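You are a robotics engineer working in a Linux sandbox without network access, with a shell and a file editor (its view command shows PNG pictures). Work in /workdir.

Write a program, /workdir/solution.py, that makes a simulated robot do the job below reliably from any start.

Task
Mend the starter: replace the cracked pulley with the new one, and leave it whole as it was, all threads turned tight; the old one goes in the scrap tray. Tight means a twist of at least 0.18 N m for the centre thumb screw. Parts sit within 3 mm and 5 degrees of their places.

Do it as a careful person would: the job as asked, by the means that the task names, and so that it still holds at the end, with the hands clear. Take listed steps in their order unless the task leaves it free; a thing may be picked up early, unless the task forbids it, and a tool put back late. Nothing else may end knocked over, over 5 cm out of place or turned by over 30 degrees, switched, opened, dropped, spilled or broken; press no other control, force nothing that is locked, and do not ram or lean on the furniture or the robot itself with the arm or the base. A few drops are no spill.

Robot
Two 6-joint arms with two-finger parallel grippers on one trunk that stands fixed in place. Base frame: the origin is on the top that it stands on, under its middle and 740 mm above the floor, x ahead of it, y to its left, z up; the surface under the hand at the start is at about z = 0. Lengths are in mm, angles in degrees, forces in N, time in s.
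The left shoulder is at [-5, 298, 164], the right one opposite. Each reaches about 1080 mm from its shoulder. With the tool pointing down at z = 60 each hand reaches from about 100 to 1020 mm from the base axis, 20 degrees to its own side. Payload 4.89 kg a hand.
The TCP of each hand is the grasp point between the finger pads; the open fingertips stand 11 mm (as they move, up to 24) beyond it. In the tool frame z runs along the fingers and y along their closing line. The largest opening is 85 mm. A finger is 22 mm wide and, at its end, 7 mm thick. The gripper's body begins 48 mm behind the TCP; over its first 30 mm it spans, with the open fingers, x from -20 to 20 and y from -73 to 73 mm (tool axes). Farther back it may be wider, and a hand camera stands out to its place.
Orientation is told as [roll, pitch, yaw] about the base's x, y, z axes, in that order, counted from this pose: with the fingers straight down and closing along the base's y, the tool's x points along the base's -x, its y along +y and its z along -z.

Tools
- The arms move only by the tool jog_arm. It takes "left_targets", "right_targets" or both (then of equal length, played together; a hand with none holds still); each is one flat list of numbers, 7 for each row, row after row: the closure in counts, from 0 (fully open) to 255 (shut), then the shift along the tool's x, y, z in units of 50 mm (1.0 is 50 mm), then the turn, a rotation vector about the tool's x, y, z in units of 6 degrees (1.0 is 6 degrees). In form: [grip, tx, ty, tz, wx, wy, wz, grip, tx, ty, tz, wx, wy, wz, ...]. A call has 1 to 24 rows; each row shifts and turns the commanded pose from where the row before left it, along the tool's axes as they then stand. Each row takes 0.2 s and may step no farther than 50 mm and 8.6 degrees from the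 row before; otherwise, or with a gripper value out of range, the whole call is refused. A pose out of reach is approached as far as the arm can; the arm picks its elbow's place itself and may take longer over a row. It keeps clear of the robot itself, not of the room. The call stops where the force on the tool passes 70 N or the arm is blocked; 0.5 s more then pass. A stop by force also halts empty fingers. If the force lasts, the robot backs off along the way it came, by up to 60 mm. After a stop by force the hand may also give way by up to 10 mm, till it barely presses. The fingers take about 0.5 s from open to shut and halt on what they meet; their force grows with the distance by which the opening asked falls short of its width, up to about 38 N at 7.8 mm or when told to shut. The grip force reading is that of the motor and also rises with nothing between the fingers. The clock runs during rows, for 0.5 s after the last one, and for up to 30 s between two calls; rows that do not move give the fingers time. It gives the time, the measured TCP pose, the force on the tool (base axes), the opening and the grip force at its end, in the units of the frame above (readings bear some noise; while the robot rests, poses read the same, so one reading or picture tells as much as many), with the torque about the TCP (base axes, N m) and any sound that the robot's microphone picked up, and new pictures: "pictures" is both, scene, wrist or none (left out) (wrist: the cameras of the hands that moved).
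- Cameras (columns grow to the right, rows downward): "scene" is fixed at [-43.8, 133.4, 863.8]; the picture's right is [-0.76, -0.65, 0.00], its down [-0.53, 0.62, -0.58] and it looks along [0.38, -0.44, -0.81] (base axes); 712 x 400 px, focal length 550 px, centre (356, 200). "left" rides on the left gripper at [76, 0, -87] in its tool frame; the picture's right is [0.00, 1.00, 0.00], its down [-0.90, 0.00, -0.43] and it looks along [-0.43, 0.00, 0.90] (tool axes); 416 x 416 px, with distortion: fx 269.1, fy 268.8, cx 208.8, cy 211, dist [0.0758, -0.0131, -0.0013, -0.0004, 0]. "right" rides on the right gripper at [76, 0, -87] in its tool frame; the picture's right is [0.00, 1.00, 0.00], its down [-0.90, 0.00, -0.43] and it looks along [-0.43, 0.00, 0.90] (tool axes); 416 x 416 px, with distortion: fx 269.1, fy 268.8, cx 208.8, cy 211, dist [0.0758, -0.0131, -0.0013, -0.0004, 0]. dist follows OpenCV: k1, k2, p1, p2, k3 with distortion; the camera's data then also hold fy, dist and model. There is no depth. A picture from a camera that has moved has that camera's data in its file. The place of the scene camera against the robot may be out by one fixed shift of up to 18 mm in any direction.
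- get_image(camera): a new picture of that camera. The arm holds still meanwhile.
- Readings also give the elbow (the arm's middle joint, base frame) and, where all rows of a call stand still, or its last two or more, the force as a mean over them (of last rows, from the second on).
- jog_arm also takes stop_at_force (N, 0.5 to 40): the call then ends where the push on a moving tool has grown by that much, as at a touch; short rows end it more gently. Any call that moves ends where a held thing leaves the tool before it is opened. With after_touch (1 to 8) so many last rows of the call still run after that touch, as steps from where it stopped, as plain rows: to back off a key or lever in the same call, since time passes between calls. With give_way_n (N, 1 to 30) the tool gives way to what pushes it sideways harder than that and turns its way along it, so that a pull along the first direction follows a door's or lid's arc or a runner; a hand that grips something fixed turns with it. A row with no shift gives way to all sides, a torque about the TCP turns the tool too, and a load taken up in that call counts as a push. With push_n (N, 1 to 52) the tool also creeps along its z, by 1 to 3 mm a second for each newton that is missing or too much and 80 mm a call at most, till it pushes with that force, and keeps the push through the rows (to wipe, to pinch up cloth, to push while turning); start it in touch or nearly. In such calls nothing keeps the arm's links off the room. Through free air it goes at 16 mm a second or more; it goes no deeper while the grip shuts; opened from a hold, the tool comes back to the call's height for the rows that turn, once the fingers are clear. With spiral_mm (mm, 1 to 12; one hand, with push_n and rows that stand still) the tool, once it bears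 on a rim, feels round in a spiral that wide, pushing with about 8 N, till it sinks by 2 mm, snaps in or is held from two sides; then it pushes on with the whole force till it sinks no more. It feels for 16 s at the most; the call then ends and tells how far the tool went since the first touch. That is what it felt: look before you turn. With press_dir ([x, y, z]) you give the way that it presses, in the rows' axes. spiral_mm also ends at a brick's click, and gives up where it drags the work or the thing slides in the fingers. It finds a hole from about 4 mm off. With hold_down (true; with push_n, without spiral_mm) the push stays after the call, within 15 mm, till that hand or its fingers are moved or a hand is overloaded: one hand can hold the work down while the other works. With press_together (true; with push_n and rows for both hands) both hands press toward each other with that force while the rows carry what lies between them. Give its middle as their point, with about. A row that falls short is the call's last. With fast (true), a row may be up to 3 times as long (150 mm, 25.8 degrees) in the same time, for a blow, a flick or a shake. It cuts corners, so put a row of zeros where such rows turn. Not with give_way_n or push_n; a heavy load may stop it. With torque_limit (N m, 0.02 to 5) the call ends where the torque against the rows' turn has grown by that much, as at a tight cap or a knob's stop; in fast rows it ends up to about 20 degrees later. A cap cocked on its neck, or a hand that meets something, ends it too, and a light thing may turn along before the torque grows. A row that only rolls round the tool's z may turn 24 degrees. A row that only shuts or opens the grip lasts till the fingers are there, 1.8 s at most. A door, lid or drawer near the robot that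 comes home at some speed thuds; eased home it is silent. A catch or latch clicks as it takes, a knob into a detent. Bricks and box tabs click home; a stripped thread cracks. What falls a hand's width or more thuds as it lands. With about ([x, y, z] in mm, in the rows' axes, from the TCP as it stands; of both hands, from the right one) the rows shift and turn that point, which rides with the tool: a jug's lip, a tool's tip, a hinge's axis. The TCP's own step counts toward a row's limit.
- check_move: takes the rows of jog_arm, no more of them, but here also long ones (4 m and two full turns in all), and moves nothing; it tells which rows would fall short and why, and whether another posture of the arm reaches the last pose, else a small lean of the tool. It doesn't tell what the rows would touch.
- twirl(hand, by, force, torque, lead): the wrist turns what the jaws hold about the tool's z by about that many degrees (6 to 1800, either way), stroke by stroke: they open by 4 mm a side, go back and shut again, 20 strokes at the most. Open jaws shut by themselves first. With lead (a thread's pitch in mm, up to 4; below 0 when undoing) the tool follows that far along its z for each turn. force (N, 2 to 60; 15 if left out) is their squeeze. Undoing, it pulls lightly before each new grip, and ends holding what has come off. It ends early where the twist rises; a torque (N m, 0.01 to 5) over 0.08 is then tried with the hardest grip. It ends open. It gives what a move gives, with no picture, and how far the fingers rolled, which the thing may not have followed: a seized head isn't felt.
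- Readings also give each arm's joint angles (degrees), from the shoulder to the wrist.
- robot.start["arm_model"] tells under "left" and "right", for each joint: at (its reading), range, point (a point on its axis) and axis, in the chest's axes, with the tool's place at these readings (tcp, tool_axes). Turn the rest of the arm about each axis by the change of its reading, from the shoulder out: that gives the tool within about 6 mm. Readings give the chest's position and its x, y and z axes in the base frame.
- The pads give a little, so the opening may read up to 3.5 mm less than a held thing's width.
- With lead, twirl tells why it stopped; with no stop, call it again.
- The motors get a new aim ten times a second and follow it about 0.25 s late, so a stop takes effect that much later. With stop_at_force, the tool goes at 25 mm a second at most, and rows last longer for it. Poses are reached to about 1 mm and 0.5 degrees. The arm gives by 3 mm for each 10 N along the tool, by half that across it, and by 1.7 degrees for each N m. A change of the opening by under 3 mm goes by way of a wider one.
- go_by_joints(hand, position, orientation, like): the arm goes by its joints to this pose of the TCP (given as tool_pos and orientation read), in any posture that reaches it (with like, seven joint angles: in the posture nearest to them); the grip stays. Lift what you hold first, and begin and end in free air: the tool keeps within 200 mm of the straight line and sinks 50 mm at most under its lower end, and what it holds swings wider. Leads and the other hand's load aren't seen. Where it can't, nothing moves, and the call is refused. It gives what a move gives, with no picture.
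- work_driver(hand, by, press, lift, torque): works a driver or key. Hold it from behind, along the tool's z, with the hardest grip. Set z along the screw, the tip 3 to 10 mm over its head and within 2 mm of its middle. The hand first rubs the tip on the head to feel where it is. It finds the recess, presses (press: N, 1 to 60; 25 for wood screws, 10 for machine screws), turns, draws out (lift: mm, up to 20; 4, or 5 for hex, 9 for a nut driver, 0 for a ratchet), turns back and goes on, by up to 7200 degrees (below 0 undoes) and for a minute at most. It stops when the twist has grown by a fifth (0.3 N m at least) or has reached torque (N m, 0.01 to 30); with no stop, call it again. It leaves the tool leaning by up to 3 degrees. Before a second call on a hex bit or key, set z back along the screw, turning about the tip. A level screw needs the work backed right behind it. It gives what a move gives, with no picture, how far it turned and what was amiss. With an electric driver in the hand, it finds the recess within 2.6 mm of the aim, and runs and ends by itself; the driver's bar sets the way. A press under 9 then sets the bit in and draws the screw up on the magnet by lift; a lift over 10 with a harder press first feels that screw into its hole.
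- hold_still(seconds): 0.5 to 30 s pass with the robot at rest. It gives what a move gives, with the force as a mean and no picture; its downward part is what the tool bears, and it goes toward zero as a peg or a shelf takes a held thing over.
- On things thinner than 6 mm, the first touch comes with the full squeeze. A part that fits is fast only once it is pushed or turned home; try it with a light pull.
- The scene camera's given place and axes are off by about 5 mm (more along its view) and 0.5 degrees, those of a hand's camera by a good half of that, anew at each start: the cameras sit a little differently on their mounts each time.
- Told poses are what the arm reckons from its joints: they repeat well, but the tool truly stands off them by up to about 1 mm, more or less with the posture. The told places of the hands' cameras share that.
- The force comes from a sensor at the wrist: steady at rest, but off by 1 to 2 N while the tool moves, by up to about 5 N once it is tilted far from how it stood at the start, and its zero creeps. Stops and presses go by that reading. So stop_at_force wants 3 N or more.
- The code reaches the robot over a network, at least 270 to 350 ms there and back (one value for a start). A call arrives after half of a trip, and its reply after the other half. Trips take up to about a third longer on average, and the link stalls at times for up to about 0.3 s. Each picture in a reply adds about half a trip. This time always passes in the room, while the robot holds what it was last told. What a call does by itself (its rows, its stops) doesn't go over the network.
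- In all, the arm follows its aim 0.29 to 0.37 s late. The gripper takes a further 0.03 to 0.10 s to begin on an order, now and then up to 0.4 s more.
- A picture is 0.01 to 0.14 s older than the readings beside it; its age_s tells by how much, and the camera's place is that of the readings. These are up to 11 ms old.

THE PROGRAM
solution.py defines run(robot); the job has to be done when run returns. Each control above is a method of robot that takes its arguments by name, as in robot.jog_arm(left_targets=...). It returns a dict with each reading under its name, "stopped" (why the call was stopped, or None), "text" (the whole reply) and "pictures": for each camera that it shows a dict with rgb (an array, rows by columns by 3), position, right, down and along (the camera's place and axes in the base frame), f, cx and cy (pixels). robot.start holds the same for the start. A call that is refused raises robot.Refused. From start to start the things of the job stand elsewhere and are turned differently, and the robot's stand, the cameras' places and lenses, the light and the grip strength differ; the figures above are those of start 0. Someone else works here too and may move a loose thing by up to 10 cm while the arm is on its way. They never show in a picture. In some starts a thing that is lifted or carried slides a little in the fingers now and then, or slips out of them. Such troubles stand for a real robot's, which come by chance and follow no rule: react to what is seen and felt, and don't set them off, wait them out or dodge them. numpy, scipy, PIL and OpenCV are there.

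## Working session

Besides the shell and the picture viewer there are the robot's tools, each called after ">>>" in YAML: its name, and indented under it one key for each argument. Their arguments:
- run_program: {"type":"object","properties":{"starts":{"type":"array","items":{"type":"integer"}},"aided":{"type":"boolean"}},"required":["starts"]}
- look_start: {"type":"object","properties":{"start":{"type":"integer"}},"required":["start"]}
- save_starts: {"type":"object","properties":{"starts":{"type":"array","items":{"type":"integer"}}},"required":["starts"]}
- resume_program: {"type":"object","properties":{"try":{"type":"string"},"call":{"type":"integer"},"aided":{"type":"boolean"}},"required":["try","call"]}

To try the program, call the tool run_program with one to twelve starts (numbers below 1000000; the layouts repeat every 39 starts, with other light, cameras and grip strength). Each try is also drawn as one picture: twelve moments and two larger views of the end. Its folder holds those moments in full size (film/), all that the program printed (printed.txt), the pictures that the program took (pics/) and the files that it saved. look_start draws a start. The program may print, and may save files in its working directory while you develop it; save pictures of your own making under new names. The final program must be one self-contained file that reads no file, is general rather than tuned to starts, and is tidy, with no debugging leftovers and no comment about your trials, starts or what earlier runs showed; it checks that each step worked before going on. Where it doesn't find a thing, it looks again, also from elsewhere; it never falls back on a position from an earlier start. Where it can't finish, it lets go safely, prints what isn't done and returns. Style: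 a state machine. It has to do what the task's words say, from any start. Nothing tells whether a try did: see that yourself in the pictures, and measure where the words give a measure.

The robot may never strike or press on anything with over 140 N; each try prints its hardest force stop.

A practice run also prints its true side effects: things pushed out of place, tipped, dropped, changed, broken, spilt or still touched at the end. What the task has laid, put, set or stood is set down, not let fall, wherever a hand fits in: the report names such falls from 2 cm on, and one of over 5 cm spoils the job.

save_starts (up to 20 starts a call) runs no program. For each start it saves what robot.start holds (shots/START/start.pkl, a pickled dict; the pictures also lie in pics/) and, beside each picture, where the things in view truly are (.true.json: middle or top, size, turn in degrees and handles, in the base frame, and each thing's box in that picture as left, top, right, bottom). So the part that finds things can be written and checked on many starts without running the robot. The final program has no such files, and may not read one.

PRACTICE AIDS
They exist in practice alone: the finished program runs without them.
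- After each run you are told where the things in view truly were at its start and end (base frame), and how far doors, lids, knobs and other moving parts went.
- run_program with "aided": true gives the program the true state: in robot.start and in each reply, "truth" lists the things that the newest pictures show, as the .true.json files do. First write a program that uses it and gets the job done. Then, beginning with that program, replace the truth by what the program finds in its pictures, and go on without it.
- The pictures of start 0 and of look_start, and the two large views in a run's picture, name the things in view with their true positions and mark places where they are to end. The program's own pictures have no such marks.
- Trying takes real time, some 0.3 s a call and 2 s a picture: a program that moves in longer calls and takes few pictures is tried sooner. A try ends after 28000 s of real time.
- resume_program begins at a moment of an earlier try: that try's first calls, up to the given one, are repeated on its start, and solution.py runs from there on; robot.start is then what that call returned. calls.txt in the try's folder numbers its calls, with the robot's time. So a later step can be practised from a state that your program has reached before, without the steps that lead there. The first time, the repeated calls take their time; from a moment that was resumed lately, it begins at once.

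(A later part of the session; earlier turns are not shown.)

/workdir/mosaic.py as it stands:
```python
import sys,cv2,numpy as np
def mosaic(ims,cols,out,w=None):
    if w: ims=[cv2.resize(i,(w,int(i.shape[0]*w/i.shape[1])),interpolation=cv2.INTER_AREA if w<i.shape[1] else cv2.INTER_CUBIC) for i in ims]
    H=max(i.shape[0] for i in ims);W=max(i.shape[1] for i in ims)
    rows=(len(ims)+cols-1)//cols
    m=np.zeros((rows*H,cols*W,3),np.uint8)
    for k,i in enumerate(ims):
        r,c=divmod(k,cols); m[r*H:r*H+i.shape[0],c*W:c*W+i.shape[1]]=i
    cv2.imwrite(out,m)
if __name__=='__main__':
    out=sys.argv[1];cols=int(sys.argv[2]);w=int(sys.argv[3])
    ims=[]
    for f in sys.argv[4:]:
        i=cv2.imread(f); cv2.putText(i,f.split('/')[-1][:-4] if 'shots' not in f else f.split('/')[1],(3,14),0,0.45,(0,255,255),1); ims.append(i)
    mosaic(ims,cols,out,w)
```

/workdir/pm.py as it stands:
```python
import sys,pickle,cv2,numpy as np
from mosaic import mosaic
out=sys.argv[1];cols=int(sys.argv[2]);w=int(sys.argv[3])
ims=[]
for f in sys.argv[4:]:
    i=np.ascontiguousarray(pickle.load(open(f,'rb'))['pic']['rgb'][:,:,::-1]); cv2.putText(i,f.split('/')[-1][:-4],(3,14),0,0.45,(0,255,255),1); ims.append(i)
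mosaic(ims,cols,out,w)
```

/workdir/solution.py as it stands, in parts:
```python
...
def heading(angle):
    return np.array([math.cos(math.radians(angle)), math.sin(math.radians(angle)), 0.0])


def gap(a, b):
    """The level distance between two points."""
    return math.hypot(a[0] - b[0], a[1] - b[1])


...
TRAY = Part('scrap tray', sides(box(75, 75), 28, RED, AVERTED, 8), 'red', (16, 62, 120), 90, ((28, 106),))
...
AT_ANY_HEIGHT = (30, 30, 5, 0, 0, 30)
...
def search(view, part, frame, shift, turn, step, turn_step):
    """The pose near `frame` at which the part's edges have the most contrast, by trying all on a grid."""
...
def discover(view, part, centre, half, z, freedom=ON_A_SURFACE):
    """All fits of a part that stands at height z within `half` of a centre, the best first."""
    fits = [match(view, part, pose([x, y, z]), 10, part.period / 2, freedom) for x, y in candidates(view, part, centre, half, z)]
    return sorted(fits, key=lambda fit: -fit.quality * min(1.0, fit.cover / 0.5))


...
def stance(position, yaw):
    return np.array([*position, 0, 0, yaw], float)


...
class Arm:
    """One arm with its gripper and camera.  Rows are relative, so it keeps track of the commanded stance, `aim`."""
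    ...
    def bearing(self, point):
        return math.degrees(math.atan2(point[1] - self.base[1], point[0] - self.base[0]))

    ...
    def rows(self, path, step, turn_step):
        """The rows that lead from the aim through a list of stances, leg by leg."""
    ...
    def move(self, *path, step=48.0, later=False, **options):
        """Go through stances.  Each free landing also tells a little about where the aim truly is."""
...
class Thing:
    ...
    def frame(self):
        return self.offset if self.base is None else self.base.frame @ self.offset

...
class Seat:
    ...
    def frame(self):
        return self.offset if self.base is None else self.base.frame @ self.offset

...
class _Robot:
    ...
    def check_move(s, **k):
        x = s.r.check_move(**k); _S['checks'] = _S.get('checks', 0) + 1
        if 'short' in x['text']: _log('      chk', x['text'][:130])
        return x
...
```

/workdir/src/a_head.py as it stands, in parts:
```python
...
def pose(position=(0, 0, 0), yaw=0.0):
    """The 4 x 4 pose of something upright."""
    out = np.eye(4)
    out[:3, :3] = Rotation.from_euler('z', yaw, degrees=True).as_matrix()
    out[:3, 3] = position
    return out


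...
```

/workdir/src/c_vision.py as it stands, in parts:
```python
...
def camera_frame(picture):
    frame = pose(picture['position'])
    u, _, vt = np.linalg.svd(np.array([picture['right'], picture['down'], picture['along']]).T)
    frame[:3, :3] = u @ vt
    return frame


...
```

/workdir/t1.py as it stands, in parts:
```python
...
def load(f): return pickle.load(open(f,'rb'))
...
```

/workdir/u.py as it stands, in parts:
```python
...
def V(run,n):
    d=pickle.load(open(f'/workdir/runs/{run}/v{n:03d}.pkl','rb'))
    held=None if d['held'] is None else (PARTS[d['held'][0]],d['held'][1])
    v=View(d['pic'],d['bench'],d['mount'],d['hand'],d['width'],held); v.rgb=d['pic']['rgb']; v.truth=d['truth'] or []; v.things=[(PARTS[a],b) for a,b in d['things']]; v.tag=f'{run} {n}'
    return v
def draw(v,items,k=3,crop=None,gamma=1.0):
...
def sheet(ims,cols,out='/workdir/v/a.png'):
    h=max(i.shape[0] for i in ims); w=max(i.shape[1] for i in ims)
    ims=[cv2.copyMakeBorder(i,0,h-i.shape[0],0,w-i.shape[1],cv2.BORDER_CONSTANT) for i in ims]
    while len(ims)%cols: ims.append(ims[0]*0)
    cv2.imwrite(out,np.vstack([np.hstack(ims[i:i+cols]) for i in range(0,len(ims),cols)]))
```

```bash
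cd /workdir && python3 - <<'EOF'
import pickle,numpy as np
np.set_printoptions(suppress=True,linewidth=200,precision=1)
seen=set()
for s in range(29):
    d=pickle.load(open(f'shots/{s}/start.pkl','rb'))
    if s==0:
        for k in ('left','right'):
            print(k)
            for a,b in d['arm_model'][k].items(): print('  ',a,np.array(b).tolist())
    print(s,np.round(d['left_tool_pos']),np.round(d['left_orientation']),np.round(d['left_joint angles']),np.round(d['right_tool_pos']),np.round(d['right_orientation']),np.round(d['right_joint angles']))
EOF
grep -m3 -A3 'STATE calibrate_right' runs/019_start0/log.txt | tail -1; grep 'jog r' runs/019_start0/log.txt | cut -c1-150
```

```text
left
   at [28.24, 20.55, 0.0, 72.12, 92.59, 89.96, 28.28]
   range [[-170.0, 170.0], [-95.0, 112.0], [0.0, 0.0], [2.0, 164.0], [-66.0, 273.0], [-170.0, 170.0], [-175.0, 175.0]]
   point [[60.0, 420.0, 0.0], [-5.3, 298.4, 0.0], [-5.3, 298.4, 0.0], [188.1, 343.2, 398.0], [533.1, 158.0, 379.7], [473.0, 46.1, 379.7], [560.9, -1.2, 279.6]]
   axis [[0.0, 0.0, -1.0], [0.4732, 0.881, 0.0], [0.0, 0.0, 0.0], [0.4732, 0.881, 0.0], [-0.4732, -0.881, 0.0], [0.881, -0.4732, -0.0014], [0.0015, -0.0001, 1.0]]
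   slides [False, False, False, False, False, False, False]
   tcp [560.7, -1.2, 137.6]
   tool_axes [[-1.0, -0.0007, 0.0015], [-0.0007, 1.0, 0.0001], [-0.0015, 0.0001, -1.0]]
right
   at [-97.06, -17.76, 0.0, 115.87, 98.08, 90.04, -97.02]
   range [[-170.0, 170.0], [-95.0, 112.0], [0.0, 0.0], [2.0, 164.0], [-66.0, 273.0], [-170.0, 170.0], [-175.0, 175.0]]
   point [[60.0, -420.0, 0.0], [197.0, -437.0, 0.0], [197.0, -437.0, 0.0], [82.9, -292.2, 404.8], [35.2, -677.3, 349.5], [161.2, -693.0, 349.5], [148.8, -792.1, 249.4]]
   axis [[0.0, 0.0, 1.0], [0.9924, -0.123, 0.0], [0.0, 0.0, 0.0], [0.9924, -0.123, 0.0], [-0.9924, 0.123, 0.0], [0.123, 0.9924, 0.0005], [-0.0006, 0.0006, -1.0]]
   slides [False, False, False, False, False, False, False]
   tcp [148.8, -792.1, 107.4]
   tool_axes [[-1.0, 0.0007, 0.0006], [0.0007, 1.0, 0.0006], [-0.0006, 0.0006, -1.0]]
0 [561.  -2. 302.] [0. 0. 0.] [28. 20.  0. 72. 93. 90. 28.] [ 148. -792.  271.] [ 0.  0. -0.] [-97. -18.   0. 116.  98.  90. -97.]
1 [384. -63. 322.] [ 0. -0.  0.] [43. 10.  0. 83. 93. 90. 43.] [ 403. -488.  250.] [ 0. -0.  0.] [-34. -23.   0. 122. 100.  90. -34.]
2 [561.  -4. 329.] [-0. -0.  0.] [28. 21.  0. 68. 89. 90. 28.] [ 208. -912.  321.] [0. 0. 0.] [-88.   1.   0.  93.  94.  90. -88.]
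3 [470. -69. 251.] [0. 0. 0.] [ 38.  19.   0.  82. 101.  90.  38.] [ 208. -914.  244.] [0. 0. 0.] [-88.   3.   0. 103. 105.  90. -88.]
4 [ 552. -100.  246.] [0. 0. 0.] [36. 30.  0. 66. 96. 90. 36.] [ 174. -815.  244.] [ 0. -0.  0.] [-93. -12.   0. 116. 104.  90. -93.]
5 [470. -66. 247.] [-0.  0. -0.] [ 38.  19.   0.  82. 101.  90.  38.] [ 387. -503.  258.] [-0. -0.  0.] [-37. -25.   0. 122.  97.  90. -38.]
6 [388. -30. 339.] [0. 0. 0.] [40.  6.  0. 84. 91. 90. 40.] [ 441. -477.  262.] [ 0. -0.  0.] [-29. -17.   0. 117. 100.  90. -29.]
7 [472. -54. 286.] [0. 0. 0.] [37. 17.  0. 80. 96. 90. 37.] [ 518. -601.  336.] [ 0. -0. -0.] [-37.  -2.   0.  94.  92.  90. -37.]
8 [475. -21. 290.] [ 0. -0.  0.] [34. 14.  0. 83. 97. 90. 34.] [ 439. -465.  290.] [ 0. -0.  0.] [-27. -18.   0. 114.  95.  90. -27.]
9 [470. -66. 255.] [-0.  0. -0.] [ 38.  18.   0.  82. 100.  90.  38.] [ 208. -915.  340.] [0. 0. 0.] [-88.   1.   0.  90.  91.  90. -88.]
10 [385. -48. 331.] [ 0.  0. -0.] [42.  8.  0. 83. 92. 90. 42.] [ 206. -929.  287.] [0. 0. 0.] [-89.   3.   0.  95.  99.  90. -89.]
11 [561. -11. 340.] [ 0. -0.  0.] [29. 22.  0. 65. 87. 90. 29.] [ 403. -474.  292.] [-0.  0.  0.] [-32. -24.   0. 116.  93.  90. -32.]
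12 [475.  -2. 289.] [0. 0. 0.] [32. 12.  0. 85. 97. 90. 32.] [ 207. -918.  261.] [0. 0. 0.] [-88.   3.   0. 100. 103.  90. -88.]
13 [474. -25. 283.] [0. 0. 0.] [34. 14.  0. 83. 98. 90. 34.] [ 412. -629.  292.] [0. 0. 0.] [-50. -14.   0. 110.  96.  90. -50.]
14 [471. -57. 257.] [ 0. -0.  0.] [ 37.  18.   0.  83. 100.  90.  37.] [ 403. -489.  261.] [0. 0. 0.] [-34. -23.   0. 121.  98.  90. -34.]
15 [471. -56. 246.] [0. 0. 0.] [ 37.  18.   0.  84. 102.  90.  37.] [ 171. -811.  302.] [0. 0. 0.] [-94. -15.   0. 109.  95.  90. -93.]
16 [471. -61. 247.] [0. 0. 0.] [ 37.  18.   0.  83. 102.  90.  37.] [ 312. -784.  272.] [0. 0. 0.] [-73.  -9.   0. 109. 100.  90. -73.]
17 [473. -45. 262.] [ 0.  0. -0.] [ 36.  16.   0.  83. 100.  90.  36.] [ 146. -791.  261.] [0. 0. 0.] [-98. -18.   0. 118. 100.  90. -98.]
18 [385. -50. 327.] [0. 0. 0.] [42.  9.  0. 84. 92. 90. 42.] [ 453. -581.  295.] [0. 0. 0.] [-41. -12.   0. 108.  96.  90. -41.]
19 [383. -66. 317.] [0. 0. 0.] [43. 10.  0. 83. 94. 90. 43.] [ 479. -616.  254.] [ 0. -0. -0.] [-42.  -5.   0. 109. 104.  90. -42.]
20 [471. -61. 241.] [ 0.  0. -0.] [ 37.  19.   0.  84. 102.  90.  37.] [ 386. -497.  295.] [-0. -0.  0.] [-37. -26.   0. 117.  92.  90. -37.]
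21 [469. -72. 269.] [ 0.  0. -0.] [38. 19.  0. 79. 98. 90. 38.] [ 496. -571.  290.] [ 0. -0. -0.] [-36.  -6.   0. 104.  98.  90. -36.]
22 [473. -44. 242.] [0. 0. 0.] [ 36.  17.   0.  86. 103.  90.  36.] [ 208. -915.  282.] [0. 0. 0.] [-88.   2.   0.  98. 100.  90. -88.]
23 [469. -73. 271.] [ 0.  0. -0.] [38. 19.  0. 79. 98. 90. 38.] [ 426. -577.  337.] [-0. -0.  0.] [-43. -16.   0. 105.  89.  90. -43.]
24 [472. -54. 271.] [0. 0. 0.] [37. 17.  0. 81. 98. 90. 37.] [ 208. -920.  268.] [0. 0. 0.] [-88.   3.   0.  99. 102.  90. -88.]
25 [560. -37. 308.] [0. 0. 0.] [31. 24.  0. 66. 90. 90. 31.] [ 456. -522.  309.] [0. 0. 0.] [-34. -14.   0. 108.  94.  90. -34.]
26 [561. -22. 319.] [0. 0. 0.] [30. 22.  0. 67. 89. 90. 30.] [ 501. -522.  263.] [0. 0. 0.] [-30.  -7.   0. 109. 102.  90. -30.]
27 [553. -94. 249.] [0. 0. 0.] [35. 30.  0. 67. 96. 90. 35.] [ 445. -587.  268.] [0. 0. 0.] [-42. -12.   0. 112. 100.  90. -42.]
28 [387. -44. 348.] [0. 0. 0.] [41.  8.  0. 81. 89. 90. 41.] [ 311. -783.  326.] [0. 0. 0.] [-73. -10.   0. 102.  92.  90. -73.]
 490.1       chk right hand would fall short: row 4, 5, 6, 7, 8, 9, 10, 11, 12, 13, 14, 15, 16, 17, 18, 19, 20 (row 4: joint 6 at its end (1 is at 
   4.0     jog r 14  [-390.2, -680.4, 331.1] [-0.1, 0.2, -73.4] F [0.2, -0.1, -0.7] Mz 0.0 w 85.1 0.1 
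```

```bash
cd /workdir && grep -B3 -A8 'hold pawl' runs/019_start3/log.txt | tail -12 | cut -c1-220; grep -A40 'hold pawl' runs/019_start2/log.txt | head -14 | cut -c1-220; grep -m12 -A8 'STATE undo_screw' runs/019_start10/log.txt | head -8 | cut -c1-220; grep 'look\|cal \|rec ' runs/019_start10/log.txt | tail -12 | cut -c1-160
```

```text
 316.2     jog l 2  [224.7, -109.4, 78.9] [0.0, -0.3, 162.5] F [0.1, -0.5, 0.5] Mz -0.01 w 38.4 0.0 
 318.7     jog l 8 {'stop_at_force': 7} [224.7, -109.0, 48.3] [-0.1, 0.1, 162.5] F [-0.1, -0.8, 0.7] Mz 0.0 w 38.1 0.1 
 320.7     jog l 4  [224.7, -109.0, 48.3] [-0.1, 0.1, 162.5] F [-0.1, -1.1, 0.7] Mz -0.01 w 26.3 19.0 
 320.7   hold pawl [  0.5   7.3 -26.3] yaw -73.9
 322.4     jog l 4 {'stop_at_force': 10} [224.9, -109.1, 60.6] [-0.1, 0.1, 162.5] F [-0.4, -0.8, 0.4] Mz -0.01 w 26.3 19.5 
 322.4       chk left hand would fall short: row 9, 10, 11, 12 (row 9: the arm would meet the other arm; short by 6.0 mm and 0.0 degrees; no clear 
 322.4       chk left hand would fall short: row 10, 11, 12, 13 (row 10: the arm would meet the other arm; short by 5.0 mm and 0.0 degrees; no clea
 322.4       chk left hand would fall short: row 10, 11, 12, 13 (row 10: the arm would meet the other arm; short by 1.0 mm and 5.0 degrees; no clea
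 322.4       chk left hand would fall short: row 11, 14 (row 11: the arm would meet the other arm; short by 4.0 mm and 0.0 degrees; no clear postur
 322.4       chk left hand would fall short: row 12, 17, 18, 19, 20 (row 12: joint 3 at its end (1 is at the shoulder); short by 27.0 mm and 0.0 de
 322.4       chk left hand would fall short: row 13, 18, 19, 20, 21 (row 13: joint 3 at its end (1 is at the shoulder); short by 27.0 mm and 0.0 de
 322.4       chk left hand would fall short: row 12, 13, 18, 19, 20, 21 (row 12: joint 3 at its end (1 is at the shoulder); short by 26.0 mm and 0.
 317.4   hold pawl [  0.4   7.3 -26.8] yaw -74.0
 319.3     jog l 4 {'stop_at_force': 10} [276.0, -123.2, 60.5] [0.2, 0.1, -16.5] F [-0.3, 0.2, -0.4] Mz 0.0 w 26.4 19.6 
 319.3       chk left hand would fall short: row 15, 16, 17, 18, 19 (row 15: the arm would meet the other arm; short by 8.0 mm and 5.0 degrees; no 
 319.3       chk left hand would fall short: row 18, 19, 20, 21 (row 18: the arm would meet the other arm; short by 6.0 mm and 0.0 degrees; no clea
 319.3       chk left hand would fall short: row 7, 8, 9, 10, 11, 12, 13, 14, 15, 16, 17, 18, 19, 20, 21 (row 7: the arm would meet the other arm; 
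 319.3       chk left hand would fall short: row 20, 21, 22, 23 (row 20: the arm would meet the other arm; short by 5.0 mm and 0.0 degrees; no clea
 319.3       chk left hand would fall short: row 12, 13, 16, 17, 18, 19 (row 12: joint 3 at its end (1 is at the shoulder); short by 26.0 mm and 14
 319.3       chk left hand would fall short: row 17, 18, 21, 22, 23, 24 (row 17: joint 3 at its end (1 is at the shoulder); short by 27.0 mm and 0.
 319.3       chk left hand would fall short: row 9, 10, 11, 12, 13, 14, 15, 16, 17, 18, 21, 22, 23, 24 (row 9: joint 3 at its end (1 is at the shou
 319.3       chk left hand would fall short: row 16, 17, 19, 20, 21, 22 (row 16: joint 3 at its end (1 is at the shoulder); short by 30.0 mm and 0.
 319.3 TROUBLE fit_pawls the place for the pawl is out of reach
 319.3   end fit_pawls cpu 0.3
 319.3 STATE fit_pawls
 319.3       chk left hand would fall short: row 15, 16, 17, 18, 19 (row 15: the arm would meet the other arm; short by 8.0 mm and 5.0 degrees; no 
 129.8 STATE undo_screw
 129.8       chk left hand would fall short: row 1, 2, 3, 4, 5, 6, 7, 8, 9, 10, 11, 12, 13, 14, 15, 16, 17, 18, 19, 20, 21 (row 1: the arm would me
 129.8       chk left hand would fall short: row 1, 2, 3, 4, 5, 6, 7, 8, 9, 10, 11, 12, 13, 14, 15, 16, 17, 18, 19, 20, 21, 22 (row 1: the arm woul
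 129.8       chk left hand would fall short: row 2, 3, 4, 5, 6, 7, 8, 9, 10, 11, 12, 13, 14, 15, 16, 17, 18, 19, 20, 21, 22 (row 2: the arm would m
 129.8       chk left hand would fall short: row 3, 4, 5, 6, 7, 8, 9, 10, 11, 12, 13, 14, 15, 16 (row 3: joint 3 at its end (1 is at the shoulder);
 129.8       chk left hand would fall short: row 3, 4, 5, 6, 7, 8, 9, 10, 11, 12, 13, 14, 15 (row 3: joint 3 at its end (1 is at the shoulder); sho
 129.8       chk left hand would fall short: row 3, 4, 5, 6, 7, 8, 9, 10, 11, 12, 13, 14, 15, 16 (row 3: joint 3 at its end (1 is at the shoulder);
 129.8       chk left hand would fall short: row 3, 4, 5, 6, 7, 8, 9, 10, 11, 12, 13, 14, 15, 16 (row 3: joint 3 at its end (1 is at the shoulder);
 100.8   look 18 left [ 470.2 -259.8  329.8   -0.2   -0.1  -90. ]
 106.7   look 19 left [ 211.7 -419.8  104.4    0.1   -0.3 -200.7]
 106.7   rec housing True 0.00/0.00 0.91/0.14 0.00/0.00 0.91/0.29 1.00/0.81 [ 211.2 -416.2    3. ] 30.0 ERR [-3.8  3.8] z0.0 yaw 0.0 tilt 0
 113.1   look 20 left [ 194.1 -432.9  199.4   -0.2   -0.2 -135.7]
 113.1   rec housing True 1.00/0.81 1.00/0.94 [ 208.9 -419.6    3. ] 30.0 ERR [-6.1  0.4] z0.0 yaw -0.0 tilt 0
 122.4   look 21 left [ 216.8 -443.2  199.6    0.    -0.2  -70.7]
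 122.4   rec housing True 0.99/0.94 1.00/0.92 [ 211.4 -423.4    3. ] 30.0 ERR [-3.6 -3.4] z0.0 yaw 0.0 tilt 0
 126.1   look 22 left [ 266.5 -429.   135.1   -0.2    0.    -5.8]
 126.1   rec housing True 1.00/0.92 1.00/0.79 [ 216.1 -422.6    3. ] 30.0 ERR [ 1.1 -2.6] z0.0 yaw -0.0 tilt 0
 129.8   look 23 left [ 217.3 -422.3  105.    -0.    -0.1   59.6]
 129.8   rec housing True 1.00/0.79 1.00/0.79 [ 217.2 -418.4    3. ] 29.9 ERR [2.2 1.6] z0.0 yaw -0.1 tilt 0
 129.8   cal [1.82, -1.15, -4.95, -0.02, 0.24, -0.03] 1.00/0.79 1.00/0.94 ERR [-1.8  0.4] z0.0 yaw 0.1 tilt 0
```

```bash
cd /workdir && python3 pm.py v/a.png 4 312 runs/019_start9/v00[1-8].pkl runs/019_start10/v00[1-4].pkl
```

```text
(no output)
```

View /workdir/v/a.png

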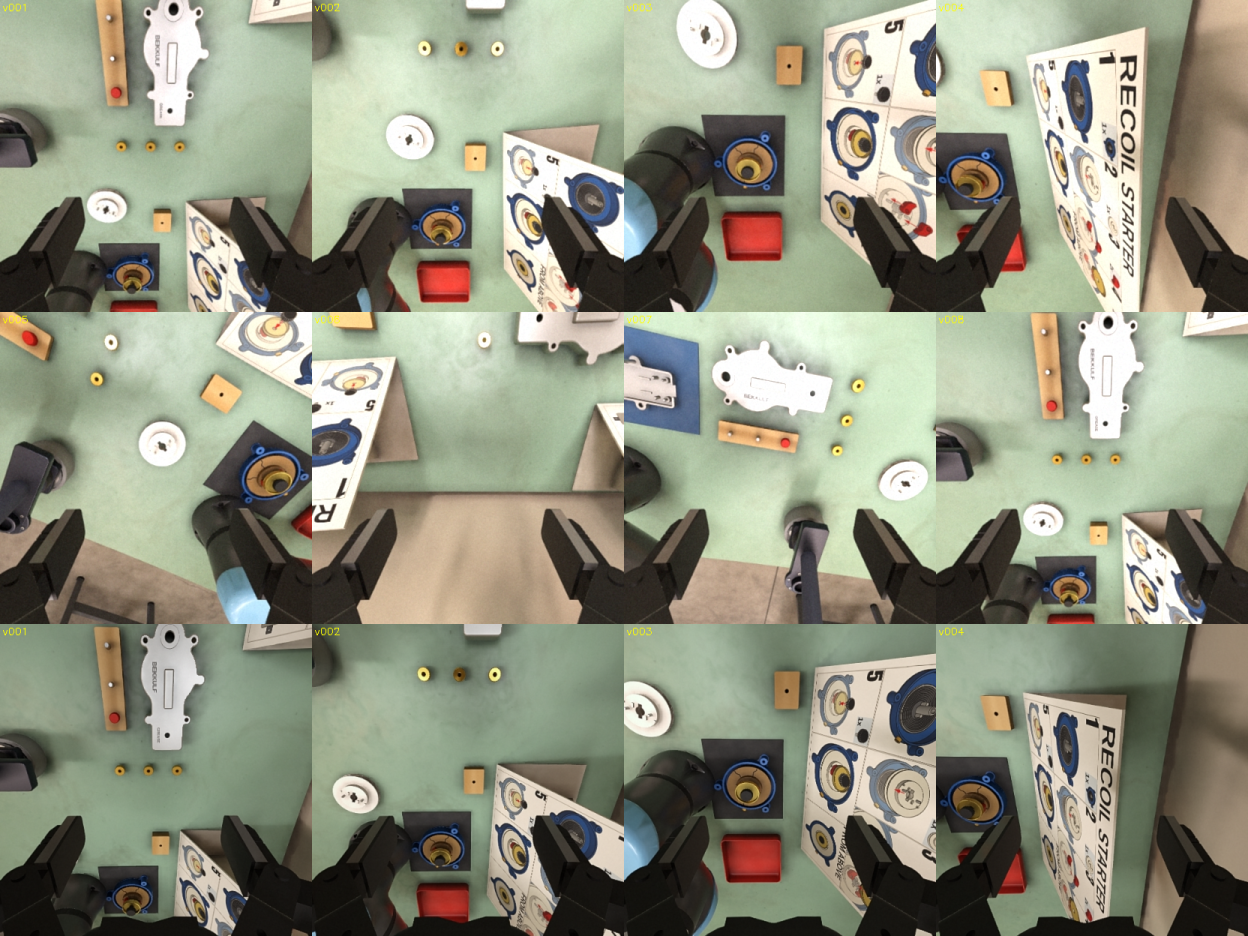

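```bash
cd /workdir && cat > x1.py <<'EOF'
from u import *
ims=[]
for run,ns in (('019_start9',(2,3)),('019_start10',(2,3)),('019_start2',(2,3)),('019_start0',(2,3))):
  for n in ns:
    v=V(run,n); F=discover(v,TRAY,(250,-250),520,0,AT_ANY_HEIGHT)
    print(run,n,[('%.2f/%.2f'%(f.quality,f.cover),f.frame[:3,3].round(0).tolist()) for f in F[:2]])
    if len(ims)<4 and F: ims.append(draw(v,[(TRAY,F[0].frame)],k=3,crop=(F[0].frame[:3,3],52)))
sheet(ims,4)
EOF
python3 x1.py
cat src/[a-d]_*.py > solution.py; cat >> solution.py <<'EOF'
def run(robot):
    L,R=Arm(robot,'left'),Arm(robot,'right')
    def probe(tag):
        for z in (60,105):
          o=''
          for yaw,lean in ((-230,0),(-196,0),(-196,8),(-196,-8),(-180,0),(-150,0),(-120,0),(-90,0),(-45,0),(-16,0),(-16,10),(-16,-10),(0,0),(45,0),(74,0),(90,0)):
            path=[np.array([300,-380,z,0,lean,yaw]),np.array([300,-420,z,0,lean,yaw])]+[np.array([x,-420,z,0,lean,yaw],float) for x in range(250,155,-5)]
            legs=L.rows(path,400,120); flat=[float(v) for leg in legs for r in leg for v in r]
            t=robot.check_move(left_targets=flat)['text']; m=re.search(r'fall short: row (\d+)',t)
            k=int(np.searchsorted(np.cumsum([len(l) for l in legs]),int(m[1]))) if m else len(path)
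            o+=f' {yaw}/{lean}:{path[k-1][0]:.0f}' if k else f' {yaw}/{lean}:--'
          print(tag,z,o)
    L.move(stance([400,-100,330],-90))
    def arc_to(b,r,z):
        b0,r0=R.bearing(R.aim),gap(R.aim,R.base); y0=R.aim[5]
        R.move(*[stance([*(R.base+(r0+(r-r0)*t)*heading(b0+(b-b0)*t))[:2],z],y0+(b-b0)*t) for t in np.linspace(0,1,5)])
        print(np.round(R.at))
    arc_to(-150,520,330); probe('150/520')
    arc_to(-154.5,520,330); probe('154/520')
    arc_to(-159.5,800,200); probe('159/800')
    arc_to(-143,300,330); probe('143/300')
EOF
```

```text
019_start9 2 []
019_start9 3 [('0.94/0.24', [207.0, -641.0, 4.0])]
019_start10 2 []
019_start10 3 [('0.91/0.14', [206.0, -638.0, -0.0])]
019_start2 2 []
019_start2 3 [('1.00/0.26', [214.0, -641.0, 0.0])]
019_start0 2 []
019_start0 3 [('1.00/0.45', [263.0, -590.0, -1.0])]
```

View /workdir/v/a.png

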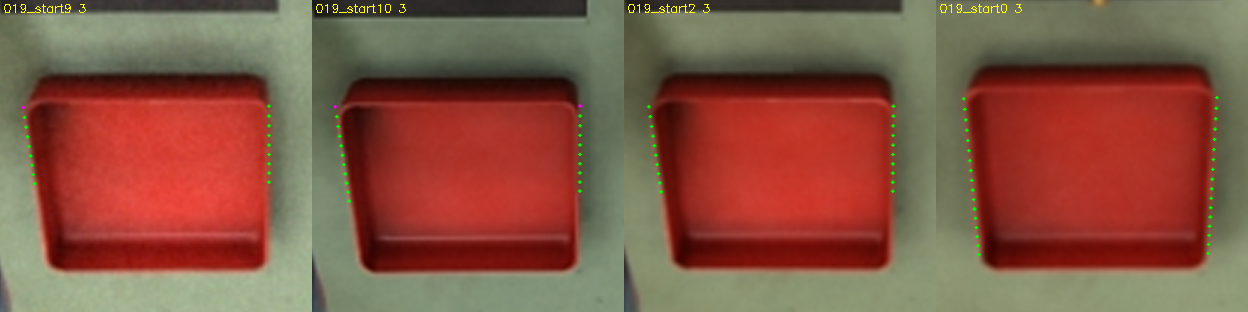

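>>> run_program:
  starts: [3]
  aided: true

```text
start 3: the program ran to its end; ended at 54 s after 133 calls; force stops 0; side effects: none; picture: runs/020_start3/film.png
truly, at the start (base frame, mm): recoil starter housing middle [205.0, -420.0, 24.0], turned -90.0 degrees; new pulley middle [148.0, -214.0, 16.0], turned 28.0 degrees; starter pawl middle [233.0, -427.0, 39.0], turned -90.0 degrees; friction plate middle [215.0, -420.0, 47.0], turned -90.0 degrees; centre thumb screw middle [215.0, -420.0, 50.0], turned -90.0 degrees; cracked pulley middle [215.0, -420.0, 28.0], turned -90.0 degrees; scrap top [210.0, -640.0, 4.0], turned -90.0 degrees; case thumb nut middle [329.0, -25.0, 8.0], turned -90.0 degrees; screw stand middle [295.0, -230.0, 10.0], turned -90.0 degrees; gear case cover middle [312.0, 127.0, 22.0], turned -90.0 degrees; scrap tray middle [210.0, -640.0, 14.0], turned -90.0 degrees; upper handle shell middle [223.0, -1218.0, 7.0], turned -86.0 degrees; leaflet middle [461.0, -423.0, 133.0], turned -84.0 degrees
truly, at the end (base frame, mm): recoil starter housing middle [205.0, -420.0, 24.0], turned -90.0 degrees; starter pawl middle [233.0, -427.0, 39.0], turned -90.0 degrees; friction plate middle [215.0, -420.0, 47.0], turned -90.0 degrees; centre thumb screw middle [215.0, -420.0, 50.0], turned -90.0 degrees; cracked pulley middle [215.0, -420.0, 28.0], turned -90.0 degrees; scrap top [210.0, -640.0, 4.0], turned -90.0 degrees; case thumb nut middle [329.0, -25.0, 8.0], turned -90.0 degrees; screw stand middle [295.0, -230.0, 10.0], turned -90.0 degrees; gear case cover middle [312.0, 127.0, 22.0], turned -90.0 degrees; leaflet middle [461.0, -423.0, 133.0], turned -84.0 degrees
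[-390. -680.  330.    0.    0.  -77.]
150/520 60  -230/0:205 -196/0:200 -196/8:215 -196/-8:190 -180/0:200 -150/0:200 -120/0:205 -90/0:220 -45/0:200 -16/0:235 -16/10:220 -16/-10:250 0/0:245 45/0:215 74/0:215 90/0:220
150/520 105  -230/0:205 -196/0:200 -196/8:210 -196/-8:190 -180/0:200 -150/0:200 -120/0:205 -90/0:220 -45/0:200 -16/0:230 -16/10:210 -16/-10:250 0/0:240 45/0:215 74/0:215 90/0:220
[-409. -643.  330.   -0.   -0.  -81.]
154/520 60  -230/0:205 -196/0:200 -196/8:215 -196/-8:185 -180/0:200 -150/0:200 -120/0:205 -90/0:220 -45/0:200 -16/0:235 -16/10:220 -16/-10:250 0/0:240 45/0:210 74/0:215 90/0:220
154/520 105  -230/0:205 -196/0:200 -196/8:210 -196/-8:190 -180/0:200 -150/0:200 -120/0:205 -90/0:215 -45/0:200 -16/0:230 -16/10:210 -16/-10:250 0/0:235 45/0:210 74/0:215 90/0:215
[-689. -700.  200.   -0.    0.  -86.]
159/800 60  -230/0:205 -196/0:200 -196/8:215 -196/-8:185 -180/0:200 -150/0:200 -120/0:205 -90/0:220 -45/0:200 -16/0:235 -16/10:220 -16/-10:250 0/0:240 45/0:210 74/0:215 90/0:220
159/800 105  -230/0:205 -196/0:200 -196/8:210 -196/-8:190 -180/0:200 -150/0:200 -120/0:205 -90/0:215 -45/0:200 -16/0:230 -16/10:210 -16/-10:250 0/0:240 45/0:210 74/0:215 90/0:215
[-180. -600.  330.   -0.   -0.  -70.]
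143/300 60  -230/0:205 -196/0:200 -196/8:215 -196/-8:185 -180/0:200 -150/0:200 -120/0:205 -90/0:220 -45/0:200 -16/0:235 -16/10:220 -16/-10:250 0/0:240 45/0:215 74/0:215 90/0:220
143/300 105  -230/0:205 -196/0:200 -196/8:210 -196/-8:190 -180/0:200 -150/0:200 -120/0:205 -90/0:215 -45/0:200 -16/0:230 -16/10:210 -16/-10:250 0/0:235 45/0:235 74/0:220 90/0:215
```

```bash
cd /workdir && grep -v 'jog\|chk\|STATE\|  end' runs/019_start7/log.txt | cut -c1-150 | sed -n 5,62p; grep -h ' cal ' runs/019_start*/log.txt | cut -c1-140
```

```text
  29.2   look 5 left [ 316.  -316.6  105.7   -0.     0.4 -191.3]
  29.2   rec housing True 0.64/1.00 1.00/0.01 0.93/0.75 0.00/0.00 0.95/0.81 [ 317.3 -318.7    3. ] 29.9 ERR [2.3 1.3] z0.0 yaw -0.1 tilt 0
  33.0   look 6 left [ 285.5 -362.9  134.9    0.2    0.2 -125.9]
  33.0   rec housing True 0.94/0.81 1.00/0.77 [ 315.4 -318.1    3. ] 29.7 ERR [0.4 1.9] z0.0 yaw -0.3 tilt 0
  36.7   look 7 left [ 315.7 -317.7  105.3    0.1   -0.   -61.1]
  36.7   rec housing True 1.00/0.77 1.00/0.80 [ 313.6 -319.6    3. ] 29.8 ERR [-1.4  0.4] z0.0 yaw -0.2 tilt 0
  40.5   look 8 left [ 368.7 -316.1  135.     0.    -0.1    4. ]
  40.5   rec housing True 1.00/0.80 0.99/0.77 [ 314.3 -321.5    3. ] 29.8 ERR [-0.7 -1.5] z0.0 yaw -0.2 tilt 0
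  44.2   look 9 left [ 314.7 -322.9  104.2   -0.2    0.2   68.8]
  44.2   rec housing True 0.99/0.77 1.00/0.79 [ 316.6 -322.2    3. ] 29.8 ERR [ 1.6 -2.2] z0.0 yaw -0.2 tilt 0
  44.2   cal [1.79, 1.49, 0.42, 0.03, -0.03, -0.26] 1.00/0.79 0.99/0.81 ERR [ 0.7 -0.1] z0.0 yaw 0.0 tilt 0
  47.6   look 10 left [ 315.6 -320.5  119.5   -0.2    0.2   75.1]
  47.6   rec housing True 0.99/0.73 [ 315.4 -320.     3. ] 30.1 ERR [ 0.4 -0. ] z0.0 yaw 0.1 tilt 0
  47.6   rec thumb screw True  [ 315.4 -320.    35. ] 30.1 ERR [ 0.4 -0. ] z0.0 yaw 0.0 tilt 0
  51.9   straddle (array([ 315.4, -320. ,   81.5,    0. ,    0. ,   75.1]), np.float64(-208.9162633375077), np.float64(95.0837366624923))
 146.5   hold thumb screw [  0.3   0.  -39.3] yaw -159.7
 154.0   look 11 left [ 392.1 -121.6   85.9    0.1    0.4 -169.7]
 154.0   load thumb screw 0.94 [  1.   -0.1 -39.5] yaw -159.7 tilt 0.2 ERR [1.4 0.4] z-0.6 yaw 0.0 tilt 0
 154.0   rec screw stand True 0.95/0.77 [ 395.6 -129.8    0. ] -90.0 ERR [0.6 0.2] z0.0 yaw 0.0 tilt 0
 157.1   look 12 left [ 397.5 -129.5   85.9    0.3   -0.1 -170.2]
 157.1   load thumb screw 0.90 [  1.4  -0.1 -40. ] yaw -159.7 tilt 0.2 ERR [1.1 0.1] z-1.1 yaw 0.0 tilt 1
 157.1   rec screw stand True 0.96/0.71 [ 395.7 -129.8    0. ] -90.4 ERR [0.7 0.2] z0.0 yaw -0.4 tilt 0
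 164.7   lower True over 1.9 miss [-0.2 -0.   1.9  0.   0.3  0. ]
 166.7   look 13 left [ 397.8 -129.2   95.3    0.1    0.4 -170.7]
 166.7   rec thumb screw True 0.72/0.50 [ 397.6 -129.7    8. ] 29.6 ERR [1.6 0.3] z-0.0 yaw 0.0 tilt 0
 166.7   spot friction plate [ 300. -165.    0.]
 171.0   look 14 left [ 315.8 -319.6  111.2   -0.2    0.1 -165. ]
 171.0   rec housing True 0.95/0.79 [ 315.3 -319.7    3. ] 30.1 ERR [0.3 0.3] z0.0 yaw 0.1 tilt 0
 171.0   rec friction plate True  [ 315.3 -319.7   40. ] 30.1 ERR [0.3 0.3] z0.0 yaw 0.0 tilt 0
 177.4   hold friction plate [ -0.4   0.  -26.8] yaw -165.3
 182.6   look 15 left [ 300.3 -165.    74.4   -0.2    0.1 -164.5]
 182.6   load friction plate 0.78 [  1.1   0.  -26.3] yaw -165.3 tilt 0.3 ERR [ 0.3 -0.2] z0.1 yaw 0.0 tilt 1
 188.5   lower True over 0.5 miss [-0.5 -0.3  0.5  0.   0.2  0.1]
 190.3   look 16 left [ 302.2 -164.9   71.2   -0.2    0.1 -164.6]
 190.3   rec friction plate True 0.81/0.58 [ 301.  -165.1    0. ] 30.0 ERR [ 0.  -0.1] z0.0 yaw 0.0 tilt 0
 193.2   look 17 left [ 263.7 -333.5  119.3   -0.2    0.1 -164.6]
 193.2   rec housing True 0.97/0.91 [ 315.7 -319.7    3. ] 30.2 ERR [0.7 0.3] z0.0 yaw 0.2 tilt 0
 193.2   spot cracked pulley [270. -60.   0.]
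 196.9   look 18 left [ 317.3 -319.2   92.2    0.1    0.1 -164.6]
 196.9   rec housing True 0.09/0.70 0.07/0.92 1.00/1.00 0.98/0.68 0.96/0.78 [ 315.2 -319.9    3. ] -89.9 ERR [0.2 0.1] z0.0 yaw 0.1 tilt 0
 196.9   rec cracked pulley True 0.83/0.83 [ 315.4 -319.8   12. ] -89.9 ERR [0.4 0.2] z0.0 yaw 0.1 tilt 0
 203.4   hold cracked pulley [ -0.2   0.  -35.6] yaw 75.2
 208.9   look 19 left [ 270.5  -59.8   83.5    0.1    0.1 -165.1]
 208.9   load cracked pulley 0.90 [  1.2  -0.1 -35.1] yaw 75.5 tilt 0.2 ERR [ 0.4 -0.1] z0.4 yaw 0.4 tilt 0
 214.8   lower True over 0.6 miss [ 0.1  0.   0.6  0.  -0.  -0. ]
 216.6   look 20 left [ 272.   -59.1   80.3    0.     0.5 -165.4]
 216.6   rec cracked pulley True 0.98/0.83 [271.3 -59.6   0. ] -89.9 ERR [0.3 0.4] z0.0 yaw 0.1 tilt 0
 220.3   look 21 left [ 144.6 -114.4   79.8    0.1    0.2 -153.6]
 220.3   rec new pulley True 1.00/0.83 [ 143.7 -117.7    0. ] -18.7 ERR [0.7 0.3] z0.0 yaw 0.3 tilt 0
 226.6   hold new pulley [ -0.1   0.  -34.9] yaw 134.9
 232.5   look 22 left [ 316.7 -320.4   91.4   -0.1    0.5 -224.7]
 232.5   load new pulley 1.00 [  1.   -0.1 -34.4] yaw 134.7 tilt 0.1 ERR [1.3 0.2] z1.0 yaw 0.1 tilt 0
 232.5   rec housing True 0.88/0.31 [ 315.5 -319.7    3. ] -89.6 ERR [0.5 0.3] z0.0 yaw 0.4 tilt 0
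 243.0   lower True over 0.5 miss [-0.1 -0.3  0.5  0.  -0.1  0. ]
 244.8   look 23 left [ 317.1 -321.    92.2   -0.     0.1 -224.2]
 244.8   rec housing True 0.96/0.66 [ 315.7 -319.9    3. ] -89.8 ERR [0.7 0.1] z0.0 yaw 0.2 tilt 0
 244.8   rec new pulley True 0.85/0.82 [ 316.4 -320.1   12. ] -89.4 ERR [ 0.4 -0.1] z0.0 yaw -0.4 tilt 0
 249.6   look 24 left [ 288.9  -66.2   92.3    0.     0.3 -195.9]
  42.1   cal [-0.19, -0.09, -0.87, -0.2, -0.21, 0.06] 1.00/0.80 0.99/0.83 ERR [0.5 1. ] z0.0 yaw -0.1 tilt 0
 129.8   cal [1.82, -1.15, -4.95, -0.02, 0.24, -0.03] 1.00/0.79 1.00/0.94 ERR [-1.8  0.4] z0.0 yaw 0.1 tilt 0
  44.5   cal [-1.26, -2.11, 0.6, -0.11, -0.04, -0.03] 1.00/0.80 0.99/0.80 ERR [-0.1  0.1] z0.0 yaw 0.2 tilt 0
  51.6   cal [-4.16, -2.01, 1.7, -0.22, 0.05, -0.17] 1.00/0.81 1.00/0.95 ERR [ 0.1 -0.5] z0.0 yaw 0.2 tilt 0
  48.9   cal [0.57, -0.22, 2.07, 0.02, 0.05, -0.24] 1.00/0.81 0.99/0.95 ERR [ 0.  -0.3] z0.0 yaw 0.3 tilt 0
  43.3   cal [2.09, -0.46, 4.09, -0.19, -0.2, 0.11] 1.00/0.81 1.00/0.85 ERR [-1.   0.3] z0.0 yaw -0.5 tilt 0
  43.6   cal [-1.33, -2.97, 4.57, 0.02, 0.11, 0.07] 1.00/0.80 1.00/0.80 ERR [ 0.1 -0.3] z0.0 yaw 0.0 tilt 0
  49.8   cal [1.18, -0.4, -5.18, -0.16, -0.04, 0.1] 0.99/0.80 1.00/0.82 ERR [0.8 0.2] z0.0 yaw -0.4 tilt 0
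  44.2   cal [1.79, 1.49, 0.42, 0.03, -0.03, -0.26] 1.00/0.79 0.99/0.81 ERR [ 0.7 -0.1] z0.0 yaw 0.0 tilt 0
  44.0   cal [-1.39, -1.73, 1.63, -0.1, -0.17, -0.05] 1.00/0.80 1.00/0.81 ERR [ 0.4 -0.2] z0.0 yaw -0.5 tilt 0
```

```bash
cd /workdir && cat > x3.py <<'EOF'
from u import *
import re
for s in (0,2,3,4,5,7,8,11):
    D=[];prev=None
    for l in open(f'runs/019_start{s}/log.txt'):
        if ' jog l' in l:
            a=re.findall(r'\[(.*?)\]',l); prev=(np.array(a[0].split(','),float),np.array(a[1].split(','),float))
        elif ' look ' in l and prev is not None:
            a=np.array(re.search(r'\[(.*?)\]',l)[1].split(),float)
            D.append([*(pose(yaw=-a[5])[:3,:3]@(a[:3]-prev[0])),*(a[:3]-prev[0])[:2]])
    D=np.array(D)[4:]; d=pickle.load(open(f'shots/{s}/start.pkl','rb'))
    h=pose(d['left_tool_pos']); h[:3,:3]=Rotation.from_euler('xyz',d['left_orientation'],degrees=True).as_matrix()
    c=np.linalg.inv(h)@camera_frame(d['pictures']['left'])
    print(s,'hand',D.mean(0)[:3],D.std(0)[:3],'base',D.mean(0)[3:],D.std(0)[3:],'cam in hand',c[:3,3],np.round(c[:3,2],4).tolist())
EOF
python3 x3.py; python3 -c "
import pickle;d=pickle.load(open('/workdir/shots/7/start.pkl','rb'));p=d['pictures']['left'];print({k:v for k,v in p.items() if k!='rgb'});print(d['text'][:1500])
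p=pickle.load(open('/workdir/runs/019_start7/v018.pkl','rb'))['pic'];print({k:v for k,v in p.items() if k!='rgb'})"
```

```text
0 hand [-0.42 -0.34  0.14] [0.3  0.26 0.21] base [0.41 0.41] [0.21 0.24] cam in hand [-76.25   0.2   87.67] [0.4316, -0.0003, -0.9021]
2 hand [0.67 0.26 0.01] [0.34 0.25 0.15] base [-0.46 -0.45] [0.38 0.36] cam in hand [-76.75  -0.35  88.03] [0.4294, 0.0006, -0.9031]
3 hand [-0.42  0.29 -0.18] [0.26 0.24 0.18] base [ 0.49 -0.14] [0.25 0.26] cam in hand [-76.2  -0.1  87.6] [0.4314, -0.0001, -0.9022]
4 hand [0.29 0.45 0.18] [0.31 0.25 0.23] base [-0.3   0.05] [0.29 0.52] cam in hand [-76.6  -0.3  87.4] [0.4294, -0.0004, -0.9031]
5 hand [-0.01  0.21  0.13] [0.23 0.18 0.17] base [ 0.1  -0.08] [0.19 0.27] cam in hand [-76.4   -0.39  87.5 ] [0.4302, 0.001, -0.9027]
7 hand [-0.99 -0.24 -0.25] [0.33 0.29 0.15] base [0.95 0.12] [0.4  0.38] cam in hand [-75.9   0.2  87.9] [0.4322, -0.0008, -0.9018]
8 hand [ 0.32 -0.03 -0.34] [0.25 0.2  0.15] base [-0.35  0.01] [0.18 0.22] cam in hand [-76.45   0.    87.93] [0.4297, 0.0006, -0.903]
11 hand [-0.17 -0.76  0.07] [0.26 0.26 0.2 ] base [0.04 0.68] [0.37 0.38] cam in hand [-76.05   0.4   87.63] [0.429, 0.0007, -0.9033]
{'position': array([395.7, -53.4, 373.5]), 'right': array([ 1.5e-03,  1.0e+00, -1.0e-04]), 'down': array([ 0.9017, -0.0013,  0.4322]), 'along': array([ 4.322e-01, -8.000e-04, -9.017e-01]), 'f': 269.1, 'cx': 208.8, 'cy': 211.0, 'fy': 268.8, 'dist': array([ 0.0758, -0.0131, -0.0013, -0.0004,  0.    ]), 'model': 'radial', 'age_s': 0.034}
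t: 0.0
left_tool_pos: [471.6, -53.6, 285.6]
left_orientation: [0.0, 0.0, 0.0]
left_contact_force: [0.0, 0.0, 0.0]
left_moment: [0.0, 0.0, 0.0]
left_width: 85.1
left_gripper_force: 0.1
left_joint angles: [36.7, 16.8, 0.0, 79.5, 96.3, 90.0, 36.6]
left_elbow: [154.8, 341.0, 571.1]
right_tool_pos: [517.5, -600.9, 336.5]
right_orientation: [0.0, -0.1, -0.1]
right_contact_force: [0.0, 0.0, 0.0]
right_moment: [0.0, 0.0, 0.0]
right_width: 85.1
right_gripper_force: 0.1
right_joint angles: [-37.4, -2.5, 0.0, 94.0, 91.6, 89.9, -37.3]
right_elbow: [49.0, -403.1, 589.1]
chest position: [-0.0, -0.1, 164.0]
chest axes: [[1.0, -0.0004, 0.0], [0.0004, 1.0, 0.0], [0.0, 0.0, 1.0]]
{'position': array([ 390.3, -299. ,  180.2]), 'right': array([ 0.2646, -0.9644,  0.0023]), 'down': array([-0.8705, -0.2379,  0.4308]), 'along': array([-0.415 , -0.1161, -0.9025]), 'f': 269.1, 'cx': 208.8, 'cy': 211.0, 'fy': 268.8, 'dist': array([ 0.0758, -0.0131, -0.0013, -0.0004,  0.    ]), 'model': 'radial', 'age_s': 0.046}
```

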